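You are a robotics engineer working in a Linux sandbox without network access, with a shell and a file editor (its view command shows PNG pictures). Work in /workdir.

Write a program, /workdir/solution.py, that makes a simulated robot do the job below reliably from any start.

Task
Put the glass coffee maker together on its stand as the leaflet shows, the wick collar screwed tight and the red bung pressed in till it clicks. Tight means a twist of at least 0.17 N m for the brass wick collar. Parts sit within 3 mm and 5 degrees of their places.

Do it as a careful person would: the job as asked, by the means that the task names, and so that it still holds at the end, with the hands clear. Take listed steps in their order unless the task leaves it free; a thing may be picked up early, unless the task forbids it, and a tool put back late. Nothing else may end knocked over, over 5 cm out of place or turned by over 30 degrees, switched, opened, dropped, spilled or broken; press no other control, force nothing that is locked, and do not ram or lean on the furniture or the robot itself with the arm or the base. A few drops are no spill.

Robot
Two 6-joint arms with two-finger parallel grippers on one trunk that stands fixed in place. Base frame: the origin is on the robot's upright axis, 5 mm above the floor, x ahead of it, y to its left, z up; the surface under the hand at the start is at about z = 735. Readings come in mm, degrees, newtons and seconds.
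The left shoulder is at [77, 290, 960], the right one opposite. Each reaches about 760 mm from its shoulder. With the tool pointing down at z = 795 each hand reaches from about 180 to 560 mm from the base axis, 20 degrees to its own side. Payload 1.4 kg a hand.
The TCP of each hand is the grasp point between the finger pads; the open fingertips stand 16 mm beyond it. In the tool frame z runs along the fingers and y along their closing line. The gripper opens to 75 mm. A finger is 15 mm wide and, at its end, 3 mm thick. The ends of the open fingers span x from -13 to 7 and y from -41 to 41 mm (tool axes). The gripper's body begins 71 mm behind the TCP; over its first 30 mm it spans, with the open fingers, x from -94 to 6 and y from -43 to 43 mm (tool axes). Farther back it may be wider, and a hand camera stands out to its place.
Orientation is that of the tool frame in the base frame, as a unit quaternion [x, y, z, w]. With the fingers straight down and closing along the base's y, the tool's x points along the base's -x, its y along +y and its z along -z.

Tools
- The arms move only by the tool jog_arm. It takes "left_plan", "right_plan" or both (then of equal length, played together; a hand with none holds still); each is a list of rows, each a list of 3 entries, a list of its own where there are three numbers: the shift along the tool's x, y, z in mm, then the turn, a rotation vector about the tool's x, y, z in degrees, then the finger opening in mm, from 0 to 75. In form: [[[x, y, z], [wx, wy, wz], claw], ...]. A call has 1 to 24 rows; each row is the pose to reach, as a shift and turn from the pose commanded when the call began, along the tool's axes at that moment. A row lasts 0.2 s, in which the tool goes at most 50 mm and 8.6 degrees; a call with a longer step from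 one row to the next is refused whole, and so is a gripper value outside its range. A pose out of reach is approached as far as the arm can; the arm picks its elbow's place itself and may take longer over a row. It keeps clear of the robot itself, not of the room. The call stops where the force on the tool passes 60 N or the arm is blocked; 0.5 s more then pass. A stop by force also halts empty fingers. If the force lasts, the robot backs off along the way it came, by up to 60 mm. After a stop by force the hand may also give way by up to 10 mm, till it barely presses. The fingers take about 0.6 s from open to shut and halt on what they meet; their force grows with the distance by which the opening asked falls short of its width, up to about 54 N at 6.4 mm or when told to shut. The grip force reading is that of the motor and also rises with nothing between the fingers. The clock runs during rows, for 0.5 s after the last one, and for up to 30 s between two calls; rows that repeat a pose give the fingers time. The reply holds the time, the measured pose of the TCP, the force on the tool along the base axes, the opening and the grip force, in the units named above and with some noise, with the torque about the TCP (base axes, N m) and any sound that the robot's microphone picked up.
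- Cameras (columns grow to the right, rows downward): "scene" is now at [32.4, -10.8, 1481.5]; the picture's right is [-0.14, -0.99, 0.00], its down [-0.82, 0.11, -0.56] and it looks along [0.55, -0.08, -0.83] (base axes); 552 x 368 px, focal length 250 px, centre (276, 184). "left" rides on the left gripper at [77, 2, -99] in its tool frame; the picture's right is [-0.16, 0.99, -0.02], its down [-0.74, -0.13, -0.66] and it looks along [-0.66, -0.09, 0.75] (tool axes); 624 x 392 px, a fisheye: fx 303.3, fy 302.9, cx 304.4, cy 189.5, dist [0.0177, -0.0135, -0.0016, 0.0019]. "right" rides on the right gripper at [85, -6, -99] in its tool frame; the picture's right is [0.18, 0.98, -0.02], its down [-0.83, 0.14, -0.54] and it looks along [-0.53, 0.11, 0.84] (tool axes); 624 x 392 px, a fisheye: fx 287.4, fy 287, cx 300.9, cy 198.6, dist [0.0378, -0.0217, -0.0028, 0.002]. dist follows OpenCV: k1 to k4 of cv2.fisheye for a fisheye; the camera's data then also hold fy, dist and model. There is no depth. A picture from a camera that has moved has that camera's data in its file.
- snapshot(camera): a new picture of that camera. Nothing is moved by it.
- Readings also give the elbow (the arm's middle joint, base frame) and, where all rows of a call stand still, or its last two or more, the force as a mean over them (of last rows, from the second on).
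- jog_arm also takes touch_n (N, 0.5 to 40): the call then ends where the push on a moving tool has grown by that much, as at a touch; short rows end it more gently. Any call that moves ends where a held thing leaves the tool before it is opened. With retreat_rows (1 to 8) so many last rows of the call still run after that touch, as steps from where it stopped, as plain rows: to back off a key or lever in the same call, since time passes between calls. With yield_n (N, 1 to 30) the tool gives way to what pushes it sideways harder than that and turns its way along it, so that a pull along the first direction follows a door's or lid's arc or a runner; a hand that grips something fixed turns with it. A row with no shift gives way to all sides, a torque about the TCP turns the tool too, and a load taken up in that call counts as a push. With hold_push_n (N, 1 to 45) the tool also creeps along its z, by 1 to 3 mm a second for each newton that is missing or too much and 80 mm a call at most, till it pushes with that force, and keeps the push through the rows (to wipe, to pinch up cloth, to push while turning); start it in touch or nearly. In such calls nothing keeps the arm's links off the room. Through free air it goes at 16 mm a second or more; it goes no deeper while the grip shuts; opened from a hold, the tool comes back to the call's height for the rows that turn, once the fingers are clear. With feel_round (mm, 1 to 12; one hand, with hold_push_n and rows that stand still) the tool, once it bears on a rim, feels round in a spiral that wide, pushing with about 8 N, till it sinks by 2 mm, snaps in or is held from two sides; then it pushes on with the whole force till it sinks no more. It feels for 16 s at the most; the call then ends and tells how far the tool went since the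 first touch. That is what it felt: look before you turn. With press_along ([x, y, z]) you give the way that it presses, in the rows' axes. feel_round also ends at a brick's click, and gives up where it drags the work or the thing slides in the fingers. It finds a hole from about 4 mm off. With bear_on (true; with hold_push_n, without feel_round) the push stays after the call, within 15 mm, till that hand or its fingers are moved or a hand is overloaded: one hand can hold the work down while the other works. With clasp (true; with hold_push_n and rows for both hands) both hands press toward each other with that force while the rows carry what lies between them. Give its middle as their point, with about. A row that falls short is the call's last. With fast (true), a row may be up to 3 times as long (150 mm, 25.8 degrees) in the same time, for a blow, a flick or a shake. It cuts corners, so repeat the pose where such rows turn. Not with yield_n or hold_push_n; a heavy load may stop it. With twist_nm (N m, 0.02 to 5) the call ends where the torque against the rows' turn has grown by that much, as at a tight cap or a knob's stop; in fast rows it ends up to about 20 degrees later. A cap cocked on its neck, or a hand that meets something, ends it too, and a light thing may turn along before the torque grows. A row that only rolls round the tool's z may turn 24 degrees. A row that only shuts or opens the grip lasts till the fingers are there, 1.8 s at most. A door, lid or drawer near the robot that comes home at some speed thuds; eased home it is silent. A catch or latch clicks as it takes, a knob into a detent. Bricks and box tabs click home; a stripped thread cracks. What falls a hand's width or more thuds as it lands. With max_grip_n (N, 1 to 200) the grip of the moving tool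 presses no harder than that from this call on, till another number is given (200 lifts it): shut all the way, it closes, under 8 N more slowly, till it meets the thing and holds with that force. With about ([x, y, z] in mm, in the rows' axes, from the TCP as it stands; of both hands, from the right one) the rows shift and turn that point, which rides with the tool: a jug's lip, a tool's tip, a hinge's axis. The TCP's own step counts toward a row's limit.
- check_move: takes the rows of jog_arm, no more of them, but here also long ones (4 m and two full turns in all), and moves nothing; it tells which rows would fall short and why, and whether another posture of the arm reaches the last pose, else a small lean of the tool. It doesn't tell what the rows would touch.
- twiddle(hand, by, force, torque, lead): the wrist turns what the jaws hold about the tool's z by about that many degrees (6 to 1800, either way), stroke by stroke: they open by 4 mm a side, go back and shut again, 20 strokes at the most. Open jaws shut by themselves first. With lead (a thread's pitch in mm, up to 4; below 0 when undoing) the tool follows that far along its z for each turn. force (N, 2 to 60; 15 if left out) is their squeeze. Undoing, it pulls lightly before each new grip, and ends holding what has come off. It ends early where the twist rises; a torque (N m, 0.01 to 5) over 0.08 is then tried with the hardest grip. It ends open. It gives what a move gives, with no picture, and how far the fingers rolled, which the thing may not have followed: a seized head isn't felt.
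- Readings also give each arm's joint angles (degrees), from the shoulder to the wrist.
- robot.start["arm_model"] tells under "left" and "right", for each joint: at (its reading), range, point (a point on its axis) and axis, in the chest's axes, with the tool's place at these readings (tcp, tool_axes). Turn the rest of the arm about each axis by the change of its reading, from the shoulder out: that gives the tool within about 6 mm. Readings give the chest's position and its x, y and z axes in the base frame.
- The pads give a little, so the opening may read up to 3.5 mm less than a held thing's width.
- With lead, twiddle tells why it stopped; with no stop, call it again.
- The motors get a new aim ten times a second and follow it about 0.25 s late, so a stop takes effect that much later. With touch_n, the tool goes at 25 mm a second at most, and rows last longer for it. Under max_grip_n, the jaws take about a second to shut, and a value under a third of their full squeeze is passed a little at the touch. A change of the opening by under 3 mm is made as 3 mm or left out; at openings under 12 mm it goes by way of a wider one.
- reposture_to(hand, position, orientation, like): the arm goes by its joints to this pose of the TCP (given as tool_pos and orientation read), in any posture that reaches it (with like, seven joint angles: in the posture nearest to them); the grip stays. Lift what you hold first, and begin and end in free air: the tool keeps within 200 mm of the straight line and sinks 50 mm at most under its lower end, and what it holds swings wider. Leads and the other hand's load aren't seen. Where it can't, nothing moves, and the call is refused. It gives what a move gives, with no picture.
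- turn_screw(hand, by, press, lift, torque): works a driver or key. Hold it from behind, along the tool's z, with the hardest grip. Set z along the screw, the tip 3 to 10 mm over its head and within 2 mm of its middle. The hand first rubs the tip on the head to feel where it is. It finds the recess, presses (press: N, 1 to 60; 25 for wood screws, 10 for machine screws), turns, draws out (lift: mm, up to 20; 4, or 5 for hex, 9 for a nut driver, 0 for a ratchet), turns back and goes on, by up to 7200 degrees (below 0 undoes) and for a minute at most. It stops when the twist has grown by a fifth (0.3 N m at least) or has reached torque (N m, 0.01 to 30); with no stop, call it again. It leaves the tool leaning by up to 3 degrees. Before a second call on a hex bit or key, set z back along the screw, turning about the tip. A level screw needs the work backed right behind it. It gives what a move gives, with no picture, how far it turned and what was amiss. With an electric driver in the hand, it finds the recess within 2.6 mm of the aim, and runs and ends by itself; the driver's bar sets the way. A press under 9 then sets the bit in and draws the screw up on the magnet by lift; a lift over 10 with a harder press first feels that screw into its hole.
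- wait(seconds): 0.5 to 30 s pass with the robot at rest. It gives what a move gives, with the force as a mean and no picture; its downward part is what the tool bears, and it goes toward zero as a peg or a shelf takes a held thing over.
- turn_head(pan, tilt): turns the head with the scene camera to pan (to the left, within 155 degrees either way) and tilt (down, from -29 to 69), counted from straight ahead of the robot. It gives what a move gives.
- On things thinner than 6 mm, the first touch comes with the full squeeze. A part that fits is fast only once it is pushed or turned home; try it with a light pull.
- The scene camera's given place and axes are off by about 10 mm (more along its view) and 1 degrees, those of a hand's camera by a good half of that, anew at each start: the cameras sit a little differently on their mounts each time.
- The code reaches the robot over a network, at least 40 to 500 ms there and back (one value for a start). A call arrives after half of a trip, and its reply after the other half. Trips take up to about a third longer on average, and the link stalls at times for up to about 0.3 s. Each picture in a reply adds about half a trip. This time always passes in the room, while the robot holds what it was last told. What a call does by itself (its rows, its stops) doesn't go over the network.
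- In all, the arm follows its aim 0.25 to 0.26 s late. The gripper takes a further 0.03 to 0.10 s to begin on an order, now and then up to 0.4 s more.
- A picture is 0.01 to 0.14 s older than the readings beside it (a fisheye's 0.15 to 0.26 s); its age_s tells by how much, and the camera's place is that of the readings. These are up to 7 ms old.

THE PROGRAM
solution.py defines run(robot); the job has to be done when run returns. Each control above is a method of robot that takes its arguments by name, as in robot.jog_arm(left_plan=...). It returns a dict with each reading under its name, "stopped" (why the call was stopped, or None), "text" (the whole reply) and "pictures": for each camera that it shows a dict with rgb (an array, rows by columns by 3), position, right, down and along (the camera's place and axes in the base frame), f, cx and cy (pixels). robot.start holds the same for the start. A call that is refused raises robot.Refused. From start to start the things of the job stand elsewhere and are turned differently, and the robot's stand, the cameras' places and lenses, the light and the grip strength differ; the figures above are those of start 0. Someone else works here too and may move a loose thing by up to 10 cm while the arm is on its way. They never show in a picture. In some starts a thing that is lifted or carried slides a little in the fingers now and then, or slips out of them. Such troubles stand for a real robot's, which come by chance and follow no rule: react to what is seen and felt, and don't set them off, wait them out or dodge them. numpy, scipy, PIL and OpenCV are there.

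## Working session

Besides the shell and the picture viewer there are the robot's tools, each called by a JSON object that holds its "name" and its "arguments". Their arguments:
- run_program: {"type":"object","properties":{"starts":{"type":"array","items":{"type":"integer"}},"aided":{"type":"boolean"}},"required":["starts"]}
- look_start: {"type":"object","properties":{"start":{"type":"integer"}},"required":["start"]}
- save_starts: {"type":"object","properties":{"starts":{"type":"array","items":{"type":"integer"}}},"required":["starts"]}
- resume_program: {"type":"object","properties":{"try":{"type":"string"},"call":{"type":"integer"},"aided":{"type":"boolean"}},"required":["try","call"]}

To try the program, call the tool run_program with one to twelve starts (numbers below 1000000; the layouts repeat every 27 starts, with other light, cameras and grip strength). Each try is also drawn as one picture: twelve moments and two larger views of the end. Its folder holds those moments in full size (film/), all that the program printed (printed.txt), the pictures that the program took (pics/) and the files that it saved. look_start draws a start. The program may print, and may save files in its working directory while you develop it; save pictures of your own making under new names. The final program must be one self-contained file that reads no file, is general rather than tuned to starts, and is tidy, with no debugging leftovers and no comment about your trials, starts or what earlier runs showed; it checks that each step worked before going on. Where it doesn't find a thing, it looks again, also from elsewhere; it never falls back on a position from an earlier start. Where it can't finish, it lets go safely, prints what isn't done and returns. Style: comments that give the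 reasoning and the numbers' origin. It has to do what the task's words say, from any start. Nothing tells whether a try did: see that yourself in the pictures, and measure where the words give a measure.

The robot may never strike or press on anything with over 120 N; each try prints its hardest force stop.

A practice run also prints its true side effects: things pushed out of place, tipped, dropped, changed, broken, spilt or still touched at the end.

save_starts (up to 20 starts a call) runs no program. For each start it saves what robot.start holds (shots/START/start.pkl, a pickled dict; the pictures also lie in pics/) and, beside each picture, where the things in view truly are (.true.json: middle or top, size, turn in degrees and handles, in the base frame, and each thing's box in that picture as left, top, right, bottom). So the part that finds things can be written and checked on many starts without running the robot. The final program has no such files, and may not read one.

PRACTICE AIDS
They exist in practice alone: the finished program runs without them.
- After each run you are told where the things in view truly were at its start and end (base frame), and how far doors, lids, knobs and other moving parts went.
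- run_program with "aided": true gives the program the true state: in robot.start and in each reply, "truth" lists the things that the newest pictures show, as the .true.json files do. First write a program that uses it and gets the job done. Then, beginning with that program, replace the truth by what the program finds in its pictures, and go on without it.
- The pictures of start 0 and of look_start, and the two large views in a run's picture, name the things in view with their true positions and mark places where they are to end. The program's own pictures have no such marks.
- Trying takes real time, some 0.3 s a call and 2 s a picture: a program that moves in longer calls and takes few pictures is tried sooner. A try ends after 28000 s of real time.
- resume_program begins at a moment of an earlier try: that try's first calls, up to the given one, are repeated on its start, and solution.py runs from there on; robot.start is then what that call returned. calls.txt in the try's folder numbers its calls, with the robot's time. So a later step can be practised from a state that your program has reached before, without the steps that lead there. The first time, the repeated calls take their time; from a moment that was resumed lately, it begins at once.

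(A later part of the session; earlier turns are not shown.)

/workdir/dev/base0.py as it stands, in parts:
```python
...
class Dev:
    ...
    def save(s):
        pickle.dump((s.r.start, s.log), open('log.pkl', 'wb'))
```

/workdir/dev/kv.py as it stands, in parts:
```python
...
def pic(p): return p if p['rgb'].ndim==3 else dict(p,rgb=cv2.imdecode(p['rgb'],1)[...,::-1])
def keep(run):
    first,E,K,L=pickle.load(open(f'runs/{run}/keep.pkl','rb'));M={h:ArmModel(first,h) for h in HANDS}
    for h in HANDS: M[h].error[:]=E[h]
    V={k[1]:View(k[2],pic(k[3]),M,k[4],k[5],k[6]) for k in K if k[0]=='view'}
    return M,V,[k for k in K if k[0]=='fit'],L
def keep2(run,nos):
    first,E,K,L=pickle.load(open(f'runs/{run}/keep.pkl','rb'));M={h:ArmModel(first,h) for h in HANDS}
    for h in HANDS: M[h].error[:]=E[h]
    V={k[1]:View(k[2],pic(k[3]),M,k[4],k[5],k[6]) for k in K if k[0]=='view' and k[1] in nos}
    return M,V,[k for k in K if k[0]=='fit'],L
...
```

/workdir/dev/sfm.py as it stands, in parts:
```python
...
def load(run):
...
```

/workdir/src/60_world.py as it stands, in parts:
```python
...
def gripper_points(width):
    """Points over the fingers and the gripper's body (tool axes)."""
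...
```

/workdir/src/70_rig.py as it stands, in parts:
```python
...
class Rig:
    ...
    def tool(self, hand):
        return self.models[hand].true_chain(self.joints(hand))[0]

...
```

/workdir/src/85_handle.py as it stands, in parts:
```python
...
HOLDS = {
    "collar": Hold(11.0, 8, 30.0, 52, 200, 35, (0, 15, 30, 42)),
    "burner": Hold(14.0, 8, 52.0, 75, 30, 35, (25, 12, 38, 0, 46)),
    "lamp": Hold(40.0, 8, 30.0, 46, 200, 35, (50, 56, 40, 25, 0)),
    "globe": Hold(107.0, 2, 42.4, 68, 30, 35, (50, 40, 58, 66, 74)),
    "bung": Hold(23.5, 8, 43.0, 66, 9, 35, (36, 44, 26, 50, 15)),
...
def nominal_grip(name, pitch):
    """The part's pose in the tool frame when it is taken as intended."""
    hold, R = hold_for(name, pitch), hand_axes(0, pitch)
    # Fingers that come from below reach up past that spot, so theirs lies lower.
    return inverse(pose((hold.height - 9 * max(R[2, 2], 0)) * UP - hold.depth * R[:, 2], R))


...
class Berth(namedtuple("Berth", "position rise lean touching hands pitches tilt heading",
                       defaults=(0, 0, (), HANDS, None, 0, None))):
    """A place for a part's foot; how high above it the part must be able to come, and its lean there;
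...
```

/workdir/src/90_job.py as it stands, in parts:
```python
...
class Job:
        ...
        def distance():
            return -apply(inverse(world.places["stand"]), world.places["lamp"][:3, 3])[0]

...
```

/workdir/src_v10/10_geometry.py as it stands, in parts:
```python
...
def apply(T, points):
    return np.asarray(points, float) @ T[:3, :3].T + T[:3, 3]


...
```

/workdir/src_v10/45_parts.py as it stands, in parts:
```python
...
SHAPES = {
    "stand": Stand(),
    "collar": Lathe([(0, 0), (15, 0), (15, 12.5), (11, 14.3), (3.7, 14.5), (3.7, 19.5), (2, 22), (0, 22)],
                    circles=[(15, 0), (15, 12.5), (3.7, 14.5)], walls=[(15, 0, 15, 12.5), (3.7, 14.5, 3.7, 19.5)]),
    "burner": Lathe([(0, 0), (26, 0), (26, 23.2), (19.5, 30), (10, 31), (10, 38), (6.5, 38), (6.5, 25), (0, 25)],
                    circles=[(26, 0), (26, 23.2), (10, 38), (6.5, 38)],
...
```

```bash
cd /workdir; cat > dev/t50.py <<'E'
exec(open('dev/kv.py').read().split("if __name")[0])
M,V,F,L=keep2('051_start102',range(660,700))
for n in range(675,682):
    nm,k,r=L[n-1]
    print(n,nm,{a:(b if 'plan' not in a else b[-1]) for a,b in k.items()})
    print('    ',r.get('right_width'),r.get('right_grasp_force'),r.get('right_wrist_torque'),r.get('heard'),r.get('time_s'))
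    for t in r.get('truth') or []:
        if t['name'].split()[-1].split('_')[-1] in('rod','funnel','globe','stand'): print('        ',t['name'],t['centre'],t['foot_top_z'],t['tilt'],t.get('yaw'))
print(sorted(V))
E
python3 dev/t50.py; cat src/45_parts.py | sed -n 1,70p
```

```text
675 jog_arm {'right_plan': [[-1.2324383059401498, 0.11705503777591275, -0.9803468234042043], [-0.009476551872204583, -0.12575088653448238, -0.022149545111746424], 0.0]}
     12.6 21.8 [0.05, -0.03, 0.03] None 1143.7
         coffee maker stand [481.0, -75.0, 789.0] [744.0, 834.0] 0 -100.0
         glass globe [494.0, -77.0, 882.0] [820.0, 945.0] 0 -131.0
         glass funnel [494.0, -77.0, 953.0] [857.0, 1049.0] 0 -67.0
         blue filter rod [489.0, -80.0, 1026.0] [976.0, 1076.0] 6 -79.0
676 jog_arm {'right_plan': [[0.5977611411040016, -0.018432417090821218, 0.672483827377448], [0.024128045603398953, 0.13468342617206025, 0.02957792212574794], 0.0]}
     12.6 22.5 [0.01, 0.0, -0.01] None 1145.7
         coffee maker stand [481.0, -75.0, 789.0] [744.0, 834.0] 0 -100.0
         glass globe [494.0, -77.0, 882.0] [820.0, 945.0] 0 -131.0
         glass funnel [494.0, -77.0, 953.0] [857.0, 1049.0] 0 -67.0
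         blue filter rod [489.0, -80.0, 1025.0] [975.0, 1075.0] 5 -79.0
677 jog_arm {'right_plan': [[9.030374600889218, 0.4193656445568763, 14.33484734334587], [-0.1772662222555802, 2.9282586338725873, -0.011932977981003045], 0.0]}
     12.6 22.1 [0.02, 0.0, -0.01] None 1149.3
         coffee maker stand [481.0, -75.0, 789.0] [744.0, 834.0] 0 -100.0
         glass globe [493.0, -77.0, 882.0] [820.0, 945.0] 0 -131.0
         glass funnel [494.0, -78.0, 953.0] [857.0, 1049.0] 0 -67.0
         blue filter rod [492.0, -79.0, 1007.0] [957.0, 1056.0] 3 -79.0
678 jog_arm {'right_plan': [[1.7670758665676658, 0.352021320362212, 1.2509853901020733], [-0.06653939829216104, 0.3191454517458308, -0.14029069927567875], 0.0]}
     12.6 21.5 [-0.01, 0.01, 0.02] None 1150.1
         coffee maker stand [481.0, -75.0, 789.0] [744.0, 834.0] 0 -100.0
         glass globe [493.0, -77.0, 882.0] [820.0, 945.0] 0 -131.0
         glass funnel [494.0, -78.0, 953.0] [857.0, 1049.0] 0 -67.0
         blue filter rod [492.0, -79.0, 1007.0] [957.0, 1056.0] 2 -79.0
679 jog_arm {'right_plan': [[0.0, 0.0, 0.0], [0.0, 0.0, 0.0], 30.0]}
     29.6 0.2 [0.07, -0.06, -0.01] thud 1151.7
         coffee maker stand [481.0, -75.0, 789.0] [744.0, 834.0] 0 -100.0
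         glass globe [493.0, -77.0, 882.0] [820.0, 945.0] 0 -124.0
         glass funnel [493.0, -77.0, 953.0] [857.0, 1049.0] 0 -60.0
         blue filter rod [613.0, 129.0, 754.0] [739.0, 769.0] 94 -150.0
680 jog_arm {'right_plan': [[-2.86480475459382, 1.4888473978223828, -62.33000635474741], [-0.03565890397414041, -1.1567957464217715, -0.032399674761477815], 30.0]}
     29.6 0.0 [0.05, -0.05, -0.01] None 1153.9
         coffee maker stand [481.0, -75.0, 789.0] [744.0, 834.0] 0 -100.0
         glass globe [493.0, -77.0, 882.0] [820.0, 945.0] 0 -124.0
         glass funnel [493.0, -77.0, 953.0] [857.0, 1049.0] 0 -60.0
         blue filter rod [667.0, 201.0, 754.0] [735.0, 773.0] 94 -176.0
681 wait {'seconds': 0.5}
     29.6 0.1 [0.02, 0.01, 0.02] None 1155.0
         coffee maker stand [481.0, -75.0, 789.0] [744.0, 834.0] 0 -100.0
         glass globe [493.0, -77.0, 882.0] [820.0, 945.0] 0 -124.0
         glass funnel [493.0, -77.0, 953.0] [857.0, 1049.0] 0 -60.0
         blue filter rod [667.0, 201.0, 754.0] [735.0, 773.0] 94 -176.0
[661, 665, 667, 682, 685, 688, 692, 695, 699]


def box_distance(points, centre, half, rounding=0.0):
    """Signed distance to an upright box with rounded corners."""
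    q = np.abs(points - centre) - half + [rounding, rounding, 0]
    level = np.hypot(*np.maximum(q[..., :2], 0).T).T + np.minimum(q[..., :2].max(-1), 0) - rounding
    return np.hypot(np.maximum(level, 0), np.maximum(q[..., 2], 0)) + np.minimum(np.maximum(level, q[..., 2]), 0)


class Stand:
    """The stand, with its origin on the table under the ring's middle and x toward its post.

    The guide for the burner is a U of low rails that opens toward -x.
    """

    PLATE_TOP = 14.0
    radius, height = 115.0, 90.0
    ring = Lathe([(29.5, 74.5), (36.8, 74.5), (36.8, 84), (30.5, 84)],
                 circles=[(36.8, 84), (36.8, 74.5), (30.5, 84), (29.5, 74.5)], walls=[(36.8, 74.5, 36.8, 84)])
    post = Lathe([(0, 13), (9, 13), (9, 20), (5.3, 23), (5.3, 86), (0, 90)], circles=[], walls=[(5.3, 25, 5.3, 72)])
    post_place = np.array([55.5, 0.0, 0.0])
    # Straight edges of the half with y > 0: plate's top and foot, rails' top and foot, lead-in.
    lines = np.array([(-97, 0, 13, -97, 40, 13), (-79, 58, 13, 55, 58, 13), (72.6, 40, 13, 72.6, 0, 13),
                      (-97, 0, 0, -97, 40, 0), (-79, 58, 0, 55, 58, 0),
                      (-20, 26.4, 19, 25, 26.4, 19), (26.5, 25, 19, 26.5, 0, 19),
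                      (-20, 26.4, 13, 25, 26.4, 13), (26.5, 25, 13, 26.5, 0, 13),
                      (-40, 31.5, 19, -24, 27.2, 19)], float)

    def distance(self, points):
        half = np.where([False, True, False], np.abs(points), points)
        return np.min([box_distance(points, [-12, 0, 6.5], [85, 58, 6.5], 18),
                       self.ring.distance(points), self.post.distance(points - self.post_place),
                       box_distance(points, [45, 0, 79], [9, 5, 4.5]),
                       box_distance(half, [5, 30.5, 16], [28, 4.1, 3]), box_distance(half, [-33, 34, 16], [10, 4.5, 3]),
                       box_distance(points, [30, 0, 16], [3.5, 34, 3])], 0)

    def edges(self, eye, spacing):
        ring, post = self.ring.edges(eye, spacing), self.post.edges(eye - self.post_place, spacing)
        points, tangents = [ring[0], post[0] + self.post_place], [ring[1], post[1]]
        for line in np.vstack([self.lines, self.lines * [1, -1, 1, 1, -1, 1]]):
            count = int(np.linalg.norm(line[3:] - line[:3]) / spacing) + 1
            points.append(line[:3] + (np.arange(count)[:, None] + 0.5) / count * (line[3:] - line[:3]))
            tangents.append(np.tile(unit(line[3:] - line[:3]), (count, 1)))
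        return np.vstack(points), np.vstack(tangents)


# All sizes are measured from close pictures of the parts, good to about half a millimetre.
GLOBE_BALL = arc(44.8, 42.5, 13.0, 81.0)
SHAPES = {
    "stand": Stand(),
    "collar": Lathe([(0, 0), (15, 0), (15, 12.5), (11, 14.3), (3.7, 14.5), (3.7, 19.5), (2, 22), (0, 22)],
                    circles=[(15, 0), (15, 12.5), (3.7, 14.5)], walls=[(15, 0, 15, 12.5), (3.7, 14.5, 3.7, 19.5)]),
    "burner": Lathe([(0, 0), (26, 0), (26, 23.2), (19.5, 30), (10, 31), (10, 38), (6.5, 38), (6.5, 25), (0, 25)],
                    circles=[(26, 0), (26, 23.2), (10, 38), (6.5, 38)],
                    walls=[(26, 0, 26, 23.2), (26, 23.2, 19.5, 30), (10, 31, 10, 38)]),
    # The lamp is the burner with its collar screwed on.
    "lamp": Lathe([(0, 0), (26, 0), (26, 23.2), (19.5, 30), (15, 30.4), (15, 43), (11, 44.8), (3.7, 45), (3.7, 50),
                   (2, 52.5), (0, 52.5)],
                  circles=[(26, 0), (26, 23.2), (15, 30.5), (15, 43), (3.7, 45)],
                  walls=[(26, 0, 26, 23.2), (26, 23.2, 19.5, 30), (15, 30.5, 15, 43), (3.7, 45, 3.7, 50)]),
    "bung": Lathe([(7, 0), (15.2, 0), (17.4, 4), (17.4, 14.3), (22, 14.3), (22, 26.7), (8, 26.7), (7, 23)],
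                  circles=[(15.2, 0), (22, 14.3), (22, 26.7), (8, 26.7)],
                  walls=[(17.4, 4, 17.4, 14.3), (22, 14.3, 22, 26.7)]),
    "lid": Lathe([(0, 0), (30, 0), (30, 6.6), (38, 6.6), (38, 9.6), (10, 16), (11, 18), (11, 33), (8, 35), (0, 35)],
                 circles=[(30, 0), (38, 6.6), (38, 9.6), (11, 33)], walls=[(11, 18, 11, 33)]),
    "globe": Lathe([(0, 0), (27, 0), (28, 9), (36, 9), (36, 11.3)] + GLOBE_BALL
                   + [(20.5, 93), (21.2, 93), (21.2, 122.3), (20.5, 125), (17.7, 125), (17.7, 85), (0, 85)],
                   circles=[(27, 0), (36, 11.3), (21.2, 93), (21.2, 122.3), (17.7, 125)],
                   walls=[(21.2, 93, 21.2, 122.3)] + stretches(GLOBE_BALL)),
    "funnel": Lathe([(4.2, 0), (6, 0), (6, 100), (13, 100), (13, 111), (36, 138), (36, 184), (36.7, 184), (36.7, 192),
```

```bash
cd /workdir; python3 -c "
from PIL import Image
fs=['661_left','666_left','663_right','669_right','681_right','686_right']
ims=[Image.open(f'runs/051_start102/pics/{f}.png').convert('RGB') for f in fs]
w,h=ims[0].size
o=Image.new('RGB',(w*2,h*3))
for i,m in enumerate(ims): o.paste(m,((i%2)*w,(i//2)*h))
o.save('v/a.png')"
```

```text
(no output)
```

View /workdir/v/a.png

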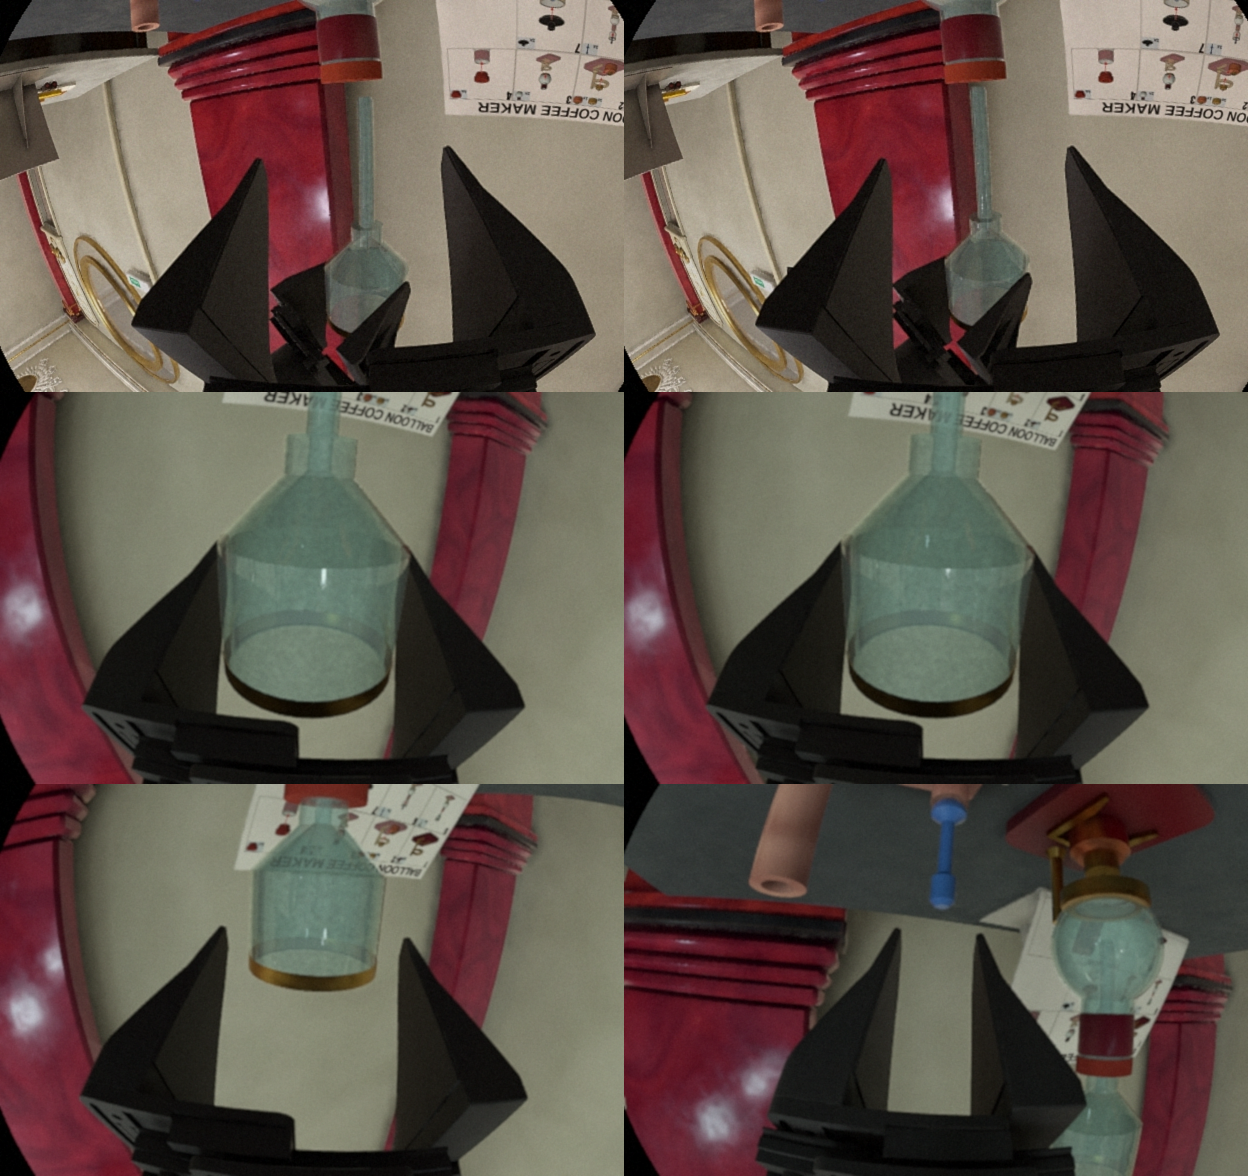

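```bash
cd /workdir; cat > dev/t51.py <<'E'
exec(open('dev/kv.py').read().split("if __name")[0])
first,E,K,L=pickle.load(open('runs/051_start102/keep.pkl','rb'))
ims=[pic(k[3])['rgb'] for k in K if k[0]=='view' and k[1] in (659,665,667,682,685,688)]
from PIL import Image
o=np.vstack([np.hstack(ims[i:i+2]) for i in (0,2,4)]);Image.fromarray(o).save('v/a.png')
E
python3 dev/t51.py; sed -n 70,101p src/45_parts.py
```

```text
    "funnel": Lathe([(4.2, 0), (6, 0), (6, 100), (13, 100), (13, 111), (36, 138), (36, 184), (36.7, 184), (36.7, 192),
                     (33, 192), (33, 139), (4.2, 108)],
                    circles=[(6, 0), (13, 100), (36.7, 184), (36.7, 192), (34.6, 192)],
                    walls=[(36.7, 184, 36.7, 192), (36, 138, 36, 184), (13, 111, 36, 138), (13, 100, 13, 111),
                           (6, 0, 6, 100)]),
    "rod": Lathe([(0, 0), (3.5, 0), (3.5, 24), (11.3, 35), (3.8, 42), (3.8, 77), (6.6, 79), (6.6, 96),
                  (3.7, 97.5), (0, 97.5)],
                 circles=[(3.7, 97.5)],
                 walls=[(3.3, 3, 3.3, 23), (5.4, 26, 11.3, 35), (11.3, 35, 3.8, 42), (3.8, 42, 3.8, 77),
                        (6.6, 79, 6.6, 96)]),
    # The rack's posts, each with its end of the board.
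    "tube": Lathe([(0, 0), (40, 0), (40, 17), (16, 17), (16, 114.5), (9, 114.5), (7, 112), (7, 14), (0, 14)],
                  circles=[(16, 114.5), (9, 114.5)], walls=[(16, 17, 16, 114.5)]),
    "socket": Lathe([(0, 0), (40, 0), (40, 17), (12, 17), (12, 46), (4, 46), (4, 14), (0, 14)],
                    circles=[(12, 46), (4, 46)], walls=[(12, 17, 12, 46)]),
}
# The post that each part stands in, the height of its foot there, the board's middle and the posts' distance.
RACK_POSTS = {"funnel": "tube", "rod": "socket"}
RACK_FOOT = {"funnel": 15.0, "rod": 17.0}
RACK_BOARD, RACK_SPAN = cylinder(35, 17), 90.0
# The leans at which a part can rest on the table: on the edges of its outline's hull that its middle is over.
RESTS = {"stand": (), "collar": (0, 90, 144), "burner": (0, 90, 140, 180), "lamp": (0, 90, 119),
         "bung": (0, 66, 90, 180), "lid": (0, 139, 180), "globe": (0, 45, 77, 107), "funnel": (78, 89, 180),
         "rod": (94,)}
TOPPLING = 25.0    # from a smaller lean than this, each part that can stand drops onto its foot


def resting(name, spot, tilt, yaw=0.0):
    """The pose of a part that rests with its middle over a spot, its top tilted toward the yaw."""
    R = turn([0, 0, yaw]) @ turn([0, tilt, 0])
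    points = SHAPES[name].surface @ R.T
    return pose(spot - [*points[:, :2].mean(0), points[:, 2].min()], R)
```

View /workdir/v/a.png

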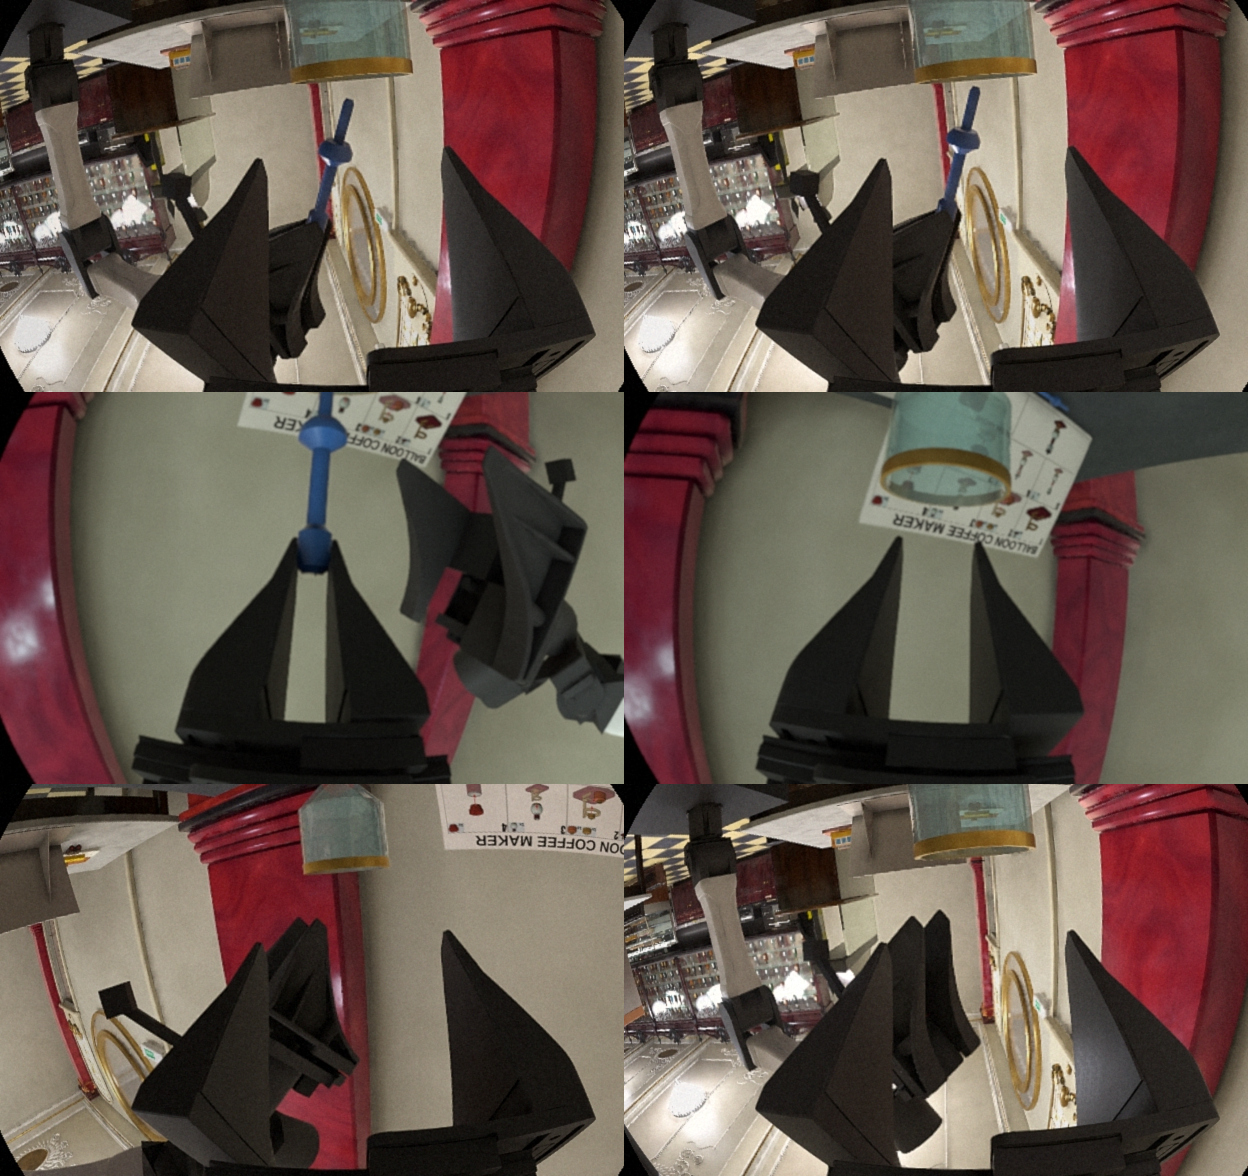

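```bash
cd /workdir; for d in runs/0[3-5]*; do [ -f $d/dbg.txt ] && awk -v d=$d '/assemble rod/{r=1} /assemble lid/{r=0} r&&/>release/{n++;getline; if($0~/!/) print d,$0} END{if(n) print "N"}' $d/dbg.txt; done | sort | uniq -c
cat > dev/t52.py <<'E'
exec(open('dev/kv.py').read().split("if __name")[0])
for pitch in (30,36,44,50,56,62):
  for hh,dp in ((91,8),(93,10)):
    HOLDS['rod']=HOLDS['rod']._replace(height=hh,depth=dp)
    g=nominal_grip('rod',pitch);b=Berth(np.array([0,0,86.5]),125.5,22)
    for op in (13,18,22,30):
        f=gripper_points(op)
        print(pitch,hh,op,[round(float(SHAPES['funnel'].distance(apply(b.tool(g,0,h),f)).min()),1) for h in (0,3,6,9,12,15,18)])
E
python3 dev/t52.py; cat src/25_view.py | sed -n 1,60p
```

```text
     88 N
      1 runs/051_start102    ! 679 {'heard': 'thud'}
30 91 13 [10.1, 11.7, 12.3, 13.6, 14.1, 15.0, 16.0]
30 91 18 [9.2, 10.1, 10.9, 12.2, 12.5, 13.6, 14.4]
30 91 22 [8.4, 8.7, 9.9, 10.8, 11.2, 12.6, 13.1]
30 91 30 [5.3, 6.2, 7.5, 7.7, 8.8, 9.6, 10.7]
30 93 13 [12.0, 12.9, 13.8, 14.3, 15.3, 16.1, 17.1]
30 93 18 [10.4, 11.5, 12.2, 12.8, 14.1, 14.6, 15.8]
30 93 22 [9.1, 10.6, 10.8, 11.8, 12.7, 13.3, 14.4]
30 93 30 [6.7, 7.6, 8.1, 9.2, 9.7, 10.8, 11.6]
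36 91 13 [7.6, 9.3, 10.3, 11.3, 12.9, 13.5, 14.8]
36 91 18 [6.5, 8.6, 9.0, 10.3, 11.3, 12.3, 13.8]
36 91 22 [5.9, 7.1, 7.8, 9.5, 10.2, 11.1, 12.4]
36 91 30 [4.5, 4.4, 6.0, 6.8, 7.7, 9.0, 9.9]
36 93 13 [10.0, 10.5, 11.7, 13.0, 13.8, 15.2, 16.0]
36 93 18 [8.5, 9.3, 10.7, 11.4, 12.6, 13.9, 14.8]
36 93 22 [7.4, 8.3, 9.7, 10.3, 11.5, 12.6, 13.8]
36 93 30 [4.8, 6.5, 6.8, 8.0, 9.0, 10.1, 11.2]
44 91 13 [3.8, 5.5, 7.9, 8.6, 10.0, 12.0, 12.9]
44 91 18 [2.7, 5.1, 6.7, 7.6, 9.3, 10.7, 11.8]
44 91 22 [2.3, 5.0, 5.4, 6.8, 8.7, 9.7, 11.0]
44 91 30 [2.2, 2.8, 3.2, 5.5, 6.1, 7.5, 9.0]
44 93 13 [6.1, 7.8, 8.7, 10.3, 11.8, 12.9, 14.5]
44 93 18 [5.8, 6.5, 7.6, 9.7, 10.6, 11.9, 13.7]
44 93 22 [5.3, 5.4, 6.9, 8.7, 9.6, 11.1, 12.5]
44 93 30 [2.5, 3.5, 5.5, 6.1, 7.7, 9.0, 10.4]
50 91 13 [1.8, 2.5, 5.0, 6.8, 8.0, 9.8, 11.8]
50 91 18 [0.2, 2.2, 5.0, 5.6, 7.1, 9.2, 10.6]
50 91 22 [-0.8, 2.2, 4.0, 4.6, 6.6, 8.4, 9.7]
50 91 30 [-0.5, 2.0, 1.3, 3.3, 5.2, 6.2, 8.1]
50 93 13 [2.8, 5.5, 6.5, 7.7, 10.0, 11.4, 13.0]
50 93 18 [2.8, 4.8, 5.3, 7.0, 9.2, 10.3, 12.1]
50 93 22 [2.8, 3.6, 4.5, 6.6, 8.1, 9.4, 11.6]
50 93 30 [1.5, 1.2, 3.5, 4.8, 6.0, 7.9, 9.4]
56 91 13 [0.8, -0.5, 2.2, 5.0, 5.9, 7.5, 9.7]
56 91 18 [-1.0, -0.8, 2.2, 4.1, 5.0, 7.0, 9.4]
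56 91 22 [-2.0, -0.8, 2.2, 2.9, 4.2, 6.6, 8.5]
56 91 30 [0.8, 0.2, 0.8, 1.0, 3.8, 4.9, 6.7]
56 93 13 [-0.5, 2.5, 4.7, 5.5, 7.4, 9.8, 11.3]
56 93 18 [-0.5, 2.5, 3.5, 4.7, 7.0, 8.9, 10.6]
56 93 22 [-0.5, 2.5, 2.4, 4.2, 6.8, 8.0, 9.9]
56 93 30 [-0.5, 0.2, 1.2, 4.0, 4.7, 6.3, 8.6]
62 91 13 [-0.5, -1.2, -1.0, 2.0, 4.3, 5.4, 7.4]
62 91 18 [-1.8, -1.8, -1.0, 2.0, 3.1, 4.7, 7.1]
62 91 22 [-1.2, -0.5, 0.2, 2.0, 2.1, 4.4, 7.0]
62 91 30 [0.2, -0.8, -1.0, -0.5, 1.5, 4.2, 5.3]
62 93 13 [-2.0, -0.8, 2.2, 3.6, 4.9, 7.2, 9.8]
62 93 18 [-1.0, -0.2, 2.2, 2.5, 4.4, 7.0, 9.0]
62 93 22 [0.5, -0.8, 1.5, 1.7, 4.2, 6.7, 8.4]
62 93 30 [-1.5, -0.8, -1.2, 1.5, 3.6, 4.8, 7.1]


# ------------------------------------------------------ gripper and pictures

# Outline of a finger as the hand's camera sees it, measured from pictures at several openings:
# tool x, distance outward from the pad's face, tool z. It runs down the slanted far edge of the
# inner face, round the tip and back up the outer edge.
FINGER_OUTLINE = np.array([[-44.6, 1.9, -30.0], [-18.1, 0.15, -0.3], [-5.2, 0.15, 14.2], [5.1, 0.2, 14.2],
                           [5.7, 2.7, 14.2], [5.9, 7.6, -13.5], [6.05, 21.5, -47.1]])
# The same as functions of z: x of the far edge, and the inner and outer face's distance from the pad's.
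FINGER_FAR_EDGE = ([-57, -44, -30, -0.3, 14.2], [-94, -66, -44.6, -18.1, -5.2])
FINGER_SPLAY = ([-66, 0], [4, 0])
FINGER_THICKNESS = ([-66, -47.1, -13.5, 14.2], [27, 21.5, 7.6, 2.7])


def in_gripper(points, width, margin=0.0):
    """Which points (tool axes) lie in the fingers, the gripper's body or the wrist."""
    x, y, z = points[..., 0], np.abs(points[..., 1]), points[..., 2]
    far_edge, thickness = np.interp(z - margin, *FINGER_FAR_EDGE), np.interp(z - margin, *FINGER_THICKNESS)
    splay = np.interp(z, *FINGER_SPLAY)
    finger = ((z < 14.2 + margin) & (z > -71) & (x < 6 + margin) & (x > far_edge - margin)
              & (y > width / 2 + splay - margin) & (y < width / 2 + thickness + margin))
    body = (z < -58 + margin) & (z > -101) & (np.abs(x + 44) < 50 + margin) & (y < max(45, width / 2 + 27) + margin)
    wrist = (z <= -101) & (z > -260) & (np.hypot(x + 44, y) < 32 + margin)
    return finger | body | wrist


def gripper_depth(lens, mount, width, shape):
    """Per pixel, the distance to the hand's own gripper: infinite where the view is free."""
    rows, columns = np.mgrid[0:shape[0]:2, 0:shape[1]:2]
    rays = (lens.rays(np.dstack([columns, rows])) @ mount[:3, :3].T).astype(np.float32)
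    depth = np.full(rows.shape, np.inf, np.float32)
    # A ray can enter only through the face toward the camera (x = 6) or a finger's inner face.
    with np.errstate(divide="ignore", invalid="ignore"):
        entries = [(5.9 - mount[0, 3]) / rays[..., 0]]
        entries += [(np.sign(rays[..., 1]) * (width / 2 + inset) - mount[1, 3]) / rays[..., 1]
                    for inset in (0.3, 1.2, 2.5, 4.1)]
    for t in entries + [np.full(rows.shape, d, np.float32) for d in (90, 110, 130)]:
        t = np.clip(np.nan_to_num(t), 0, 400)
        hit = in_gripper(mount[:3, 3] + t[..., None] * rays, width)
        depth[hit] = np.minimum(depth[hit], t[hit])
    return cv2.resize(cv2.erode(depth, np.ones((3, 3))), shape[::-1], interpolation=cv2.INTER_NEAREST)


class View:
    """A picture, with where its camera and both hands were when it was taken."""

    def __init__(self, name, picture, models, joints, widths, loads=()):
        self.name, self.rgb, self.lens = name, np.ascontiguousarray(picture["rgb"]), Lens(picture)
        self.models, self.joints, self.widths, self.loads = models, dict(joints), dict(widths), dict(loads)
        self.T = camera_pose(picture)
        self.features = self.depth = None
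        self.open = np.ones(self.rgb.shape[:2], bool)
        # The square root evens out the contrast of dark and bright things.
        self.smooth = cv2.GaussianBlur(np.sqrt(self.rgb.astype(np.float32) / 255), (0, 0), 0.7)
        self.place()
        if name in HANDS:
            self.mask_gripper()

    def place(self):
```

```bash
cd /workdir; cat dev/endst.py; for p in 049 050 051; do python3 dev/endst.py $p; done 2>&1 | cut -c1-220
```

```text
import pickle,glob,sys,numpy as np
for run in sorted(glob.glob('runs/'+sys.argv[1]+'*')):
    try: d=pickle.load(open(run+'/state_step9.pkl','rb'))
    except Exception as e: continue
    t=d['truth'];z=t['stand']['foot_top_z'][0];a=np.radians(t['stand']['yaw']+90);c=np.array(t['stand']['centre'][:2])+12.1*np.array([np.cos(a),np.sin(a)])
    print(run[5:],'%.0fs'%d['reply']['time_s'],' '.join('%s %.1f %.0f/%.0f t%d'%(n[:3],np.linalg.norm(t[n]['centre'][:2]-c),t[n]['foot_top_z'][0]-z,t[n]['foot_top_z'][1]-z,t[n]['tilt']) for n in ('burner','collar','globe','bung','funnel','rod','lid')))
049_start33 1141s bur 1.1 14/52 t0 col 1.1 44/66 t0 glo 1.6 76/201 t0 bun 1.6 186/213 t0 fun 1.6 113/305 t0 rod 1.6 199/298 t0 lid 2.4 298/333 t0
049_start37 1191s bur 1.1 14/52 t0 col 1.1 44/66 t0 glo 0.4 76/201 t0 bun 0.4 186/213 t0 fun 0.4 113/305 t0 rod 0.4 200/298 t1 lid 1.1 298/333 t0
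049_start38 1205s bur 1.9 14/52 t0 col 1.9 44/66 t0 glo 0.1 76/201 t0 bun 0.1 186/213 t0 fun 0.1 113/305 t0 rod 0.1 200/298 t1 lid 0.9 298/333 t0
049_start40 994s bur 1.5 14/52 t0 col 1.5 44/66 t0 glo 1.1 76/201 t0 bun 1.1 186/213 t0 fun 1.1 113/305 t0 rod 1.1 200/298 t0 lid 1.8 298/333 t0
049_start41 1334s bur 0.8 14/52 t0 col 0.8 44/66 t0 glo 0.5 76/201 t0 bun 0.5 186/213 t0 fun 0.5 113/305 t0 rod 0.5 200/298 t0 lid 1.4 298/333 t0
049_start42 1430s bur 0.7 14/52 t0 col 0.7 44/66 t0 glo 0.3 76/201 t0 bun 0.3 186/213 t0 fun 0.3 113/305 t0 rod 0.3 199/297 t0 lid 1.6 298/333 t0
049_start47 1194s bur 1.2 14/52 t0 col 1.2 45/67 t0 glo 1.0 76/201 t0 bun 1.0 187/214 t0 fun 1.2 114/306 t0 rod 0.8 200/298 t1 lid 2.0 299/334 t0
049_start50 1244s bur 0.6 14/52 t0 col 0.6 44/66 t0 glo 0.6 76/201 t0 bun 0.6 186/213 t0 fun 0.6 113/305 t0 rod 0.6 199/297 t0 lid 1.0 298/333 t0
050_start81 1236s bur 0.9 14/52 t0 col 0.9 44/66 t0 glo 0.9 76/201 t0 bun 0.9 186/213 t0 fun 1.5 113/305 t0 rod 1.5 200/298 t1 lid 0.6 298/333 t0
050_start82 1053s bur 0.9 14/52 t0 col 0.9 44/66 t0 glo 0.1 76/201 t0 bun 0.1 186/213 t0 fun 1.5 113/305 t0 rod 1.5 199/298 t2 lid 1.5 298/333 t0
050_start83 1193s bur 1.6 14/52 t0 col 1.6 44/66 t0 glo 0.6 76/201 t0 bun 0.6 186/213 t0 fun 1.3 113/305 t0 rod 1.3 199/298 t2 lid 0.6 298/333 t0
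050_start84 1184s bur 1.5 14/52 t0 col 1.5 44/66 t0 glo 1.5 76/201 t0 bun 1.5 186/213 t0 fun 1.5 113/305 t0 rod 1.5 199/298 t1 lid 1.5 298/333 t0
050_start85 1161s bur 1.8 14/52 t0 col 1.8 44/66 t0 glo 0.8 76/201 t0 bun 0.8 186/213 t0 fun 0.9 113/305 t0 rod 0.8 200/298 t2 lid 1.8 298/333 t0
050_start86 1170s bur 1.1 14/52 t0 col 1.1 44/66 t0 glo 1.1 76/201 t0 bun 1.1 186/213 t0 fun 1.4 113/305 t0 rod 1.4 200/298 t0 lid 1.1 298/333 t0
050_start87 1053s bur 1.1 14/52 t0 col 1.1 44/66 t0 glo 0.4 76/201 t0 bun 0.4 186/213 t0 fun 1.1 113/305 t0 rod 1.1 199/298 t0 lid 1.1 298/333 t0
050_start88 1060s bur 1.8 14/52 t0 col 1.8 45/67 t0 glo 1.0 76/201 t0 bun 1.0 187/214 t0 fun 0.7 114/306 t0 rod 0.7 200/298 t0 lid 1.0 299/334 t0
050_start89 1171s bur 0.8 14/52 t0 col 0.8 45/67 t0 glo 0.8 76/201 t0 bun 0.8 187/214 t0 fun 1.4 114/306 t0 rod 1.4 200/298 t0 lid 1.4 299/334 t0
050_start90 1178s bur 0.9 14/52 t0 col 0.9 44/66 t0 glo 0.3 76/201 t0 bun 0.3 186/213 t0 fun 0.3 113/305 t0 rod 0.3 199/298 t1 lid 1.3 298/333 t0
051_start100 1256s bur 3.3 14/52 t0 col 3.3 44/66 t0 glo 0.1 76/201 t0 bun 0.1 186/213 t0 fun 1.0 113/305 t0 rod 0.1 199/298 t1 lid 2.1 298/333 t0
051_start101 1355s bur 1.2 14/52 t0 col 1.2 45/67 t0 glo 0.2 76/201 t0 bun 0.2 187/214 t0 fun 0.8 114/306 t0 rod 0.8 200/298 t0 lid 1.8 299/334 t0
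051_start103 1258s bur 1.4 14/52 t0 col 1.4 44/66 t0 glo 0.6 76/201 t0 bun 0.6 186/213 t0 fun 0.6 113/305 t0 rod 0.6 200/298 t0 lid 0.6 298/333 t0
051_start104 1132s bur 0.6 14/52 t0 col 0.6 44/66 t0 glo 0.4 76/201 t0 bun 0.4 186/213 t0 fun 0.4 113/305 t0 rod 1.4 199/298 t1 lid 0.4 298/333 t0
051_start91 1371s bur 1.8 14/52 t0 col 1.8 44/66 t0 glo 0.6 76/201 t0 bun 0.6 186/213 t0 fun 0.6 113/305 t0 rod 0.6 200/298 t1 lid 0.6 298/333 t0
051_start92 1264s bur 0.1 14/52 t0 col 0.1 44/66 t0 glo 1.1 76/201 t0 bun 1.1 186/213 t0 fun 2.1 113/305 t0 rod 1.1 200/298 t0 lid 2.4 298/333 t0
051_start93 1217s bur 0.8 14/52 t0 col 0.8 44/66 t0 glo 0.9 76/201 t0 bun 0.9 186/213 t0 fun 0.9 113/305 t0 rod 1.8 199/298 t1 lid 0.9 298/333 t0
051_start94 1382s bur 1.5 14/52 t0 col 1.5 44/66 t0 glo 0.5 76/201 t0 bun 0.5 186/213 t0 fun 1.1 113/305 t0 rod 1.1 200/298 t0 lid 1.1 298/333 t0
051_start96 1274s bur 0.7 14/52 t0 col 0.7 44/66 t0 glo 1.0 76/201 t0 bun 1.0 186/213 t0 fun 0.7 113/305 t0 rod 0.7 199/298 t2 lid 0.7 298/333 t0
```

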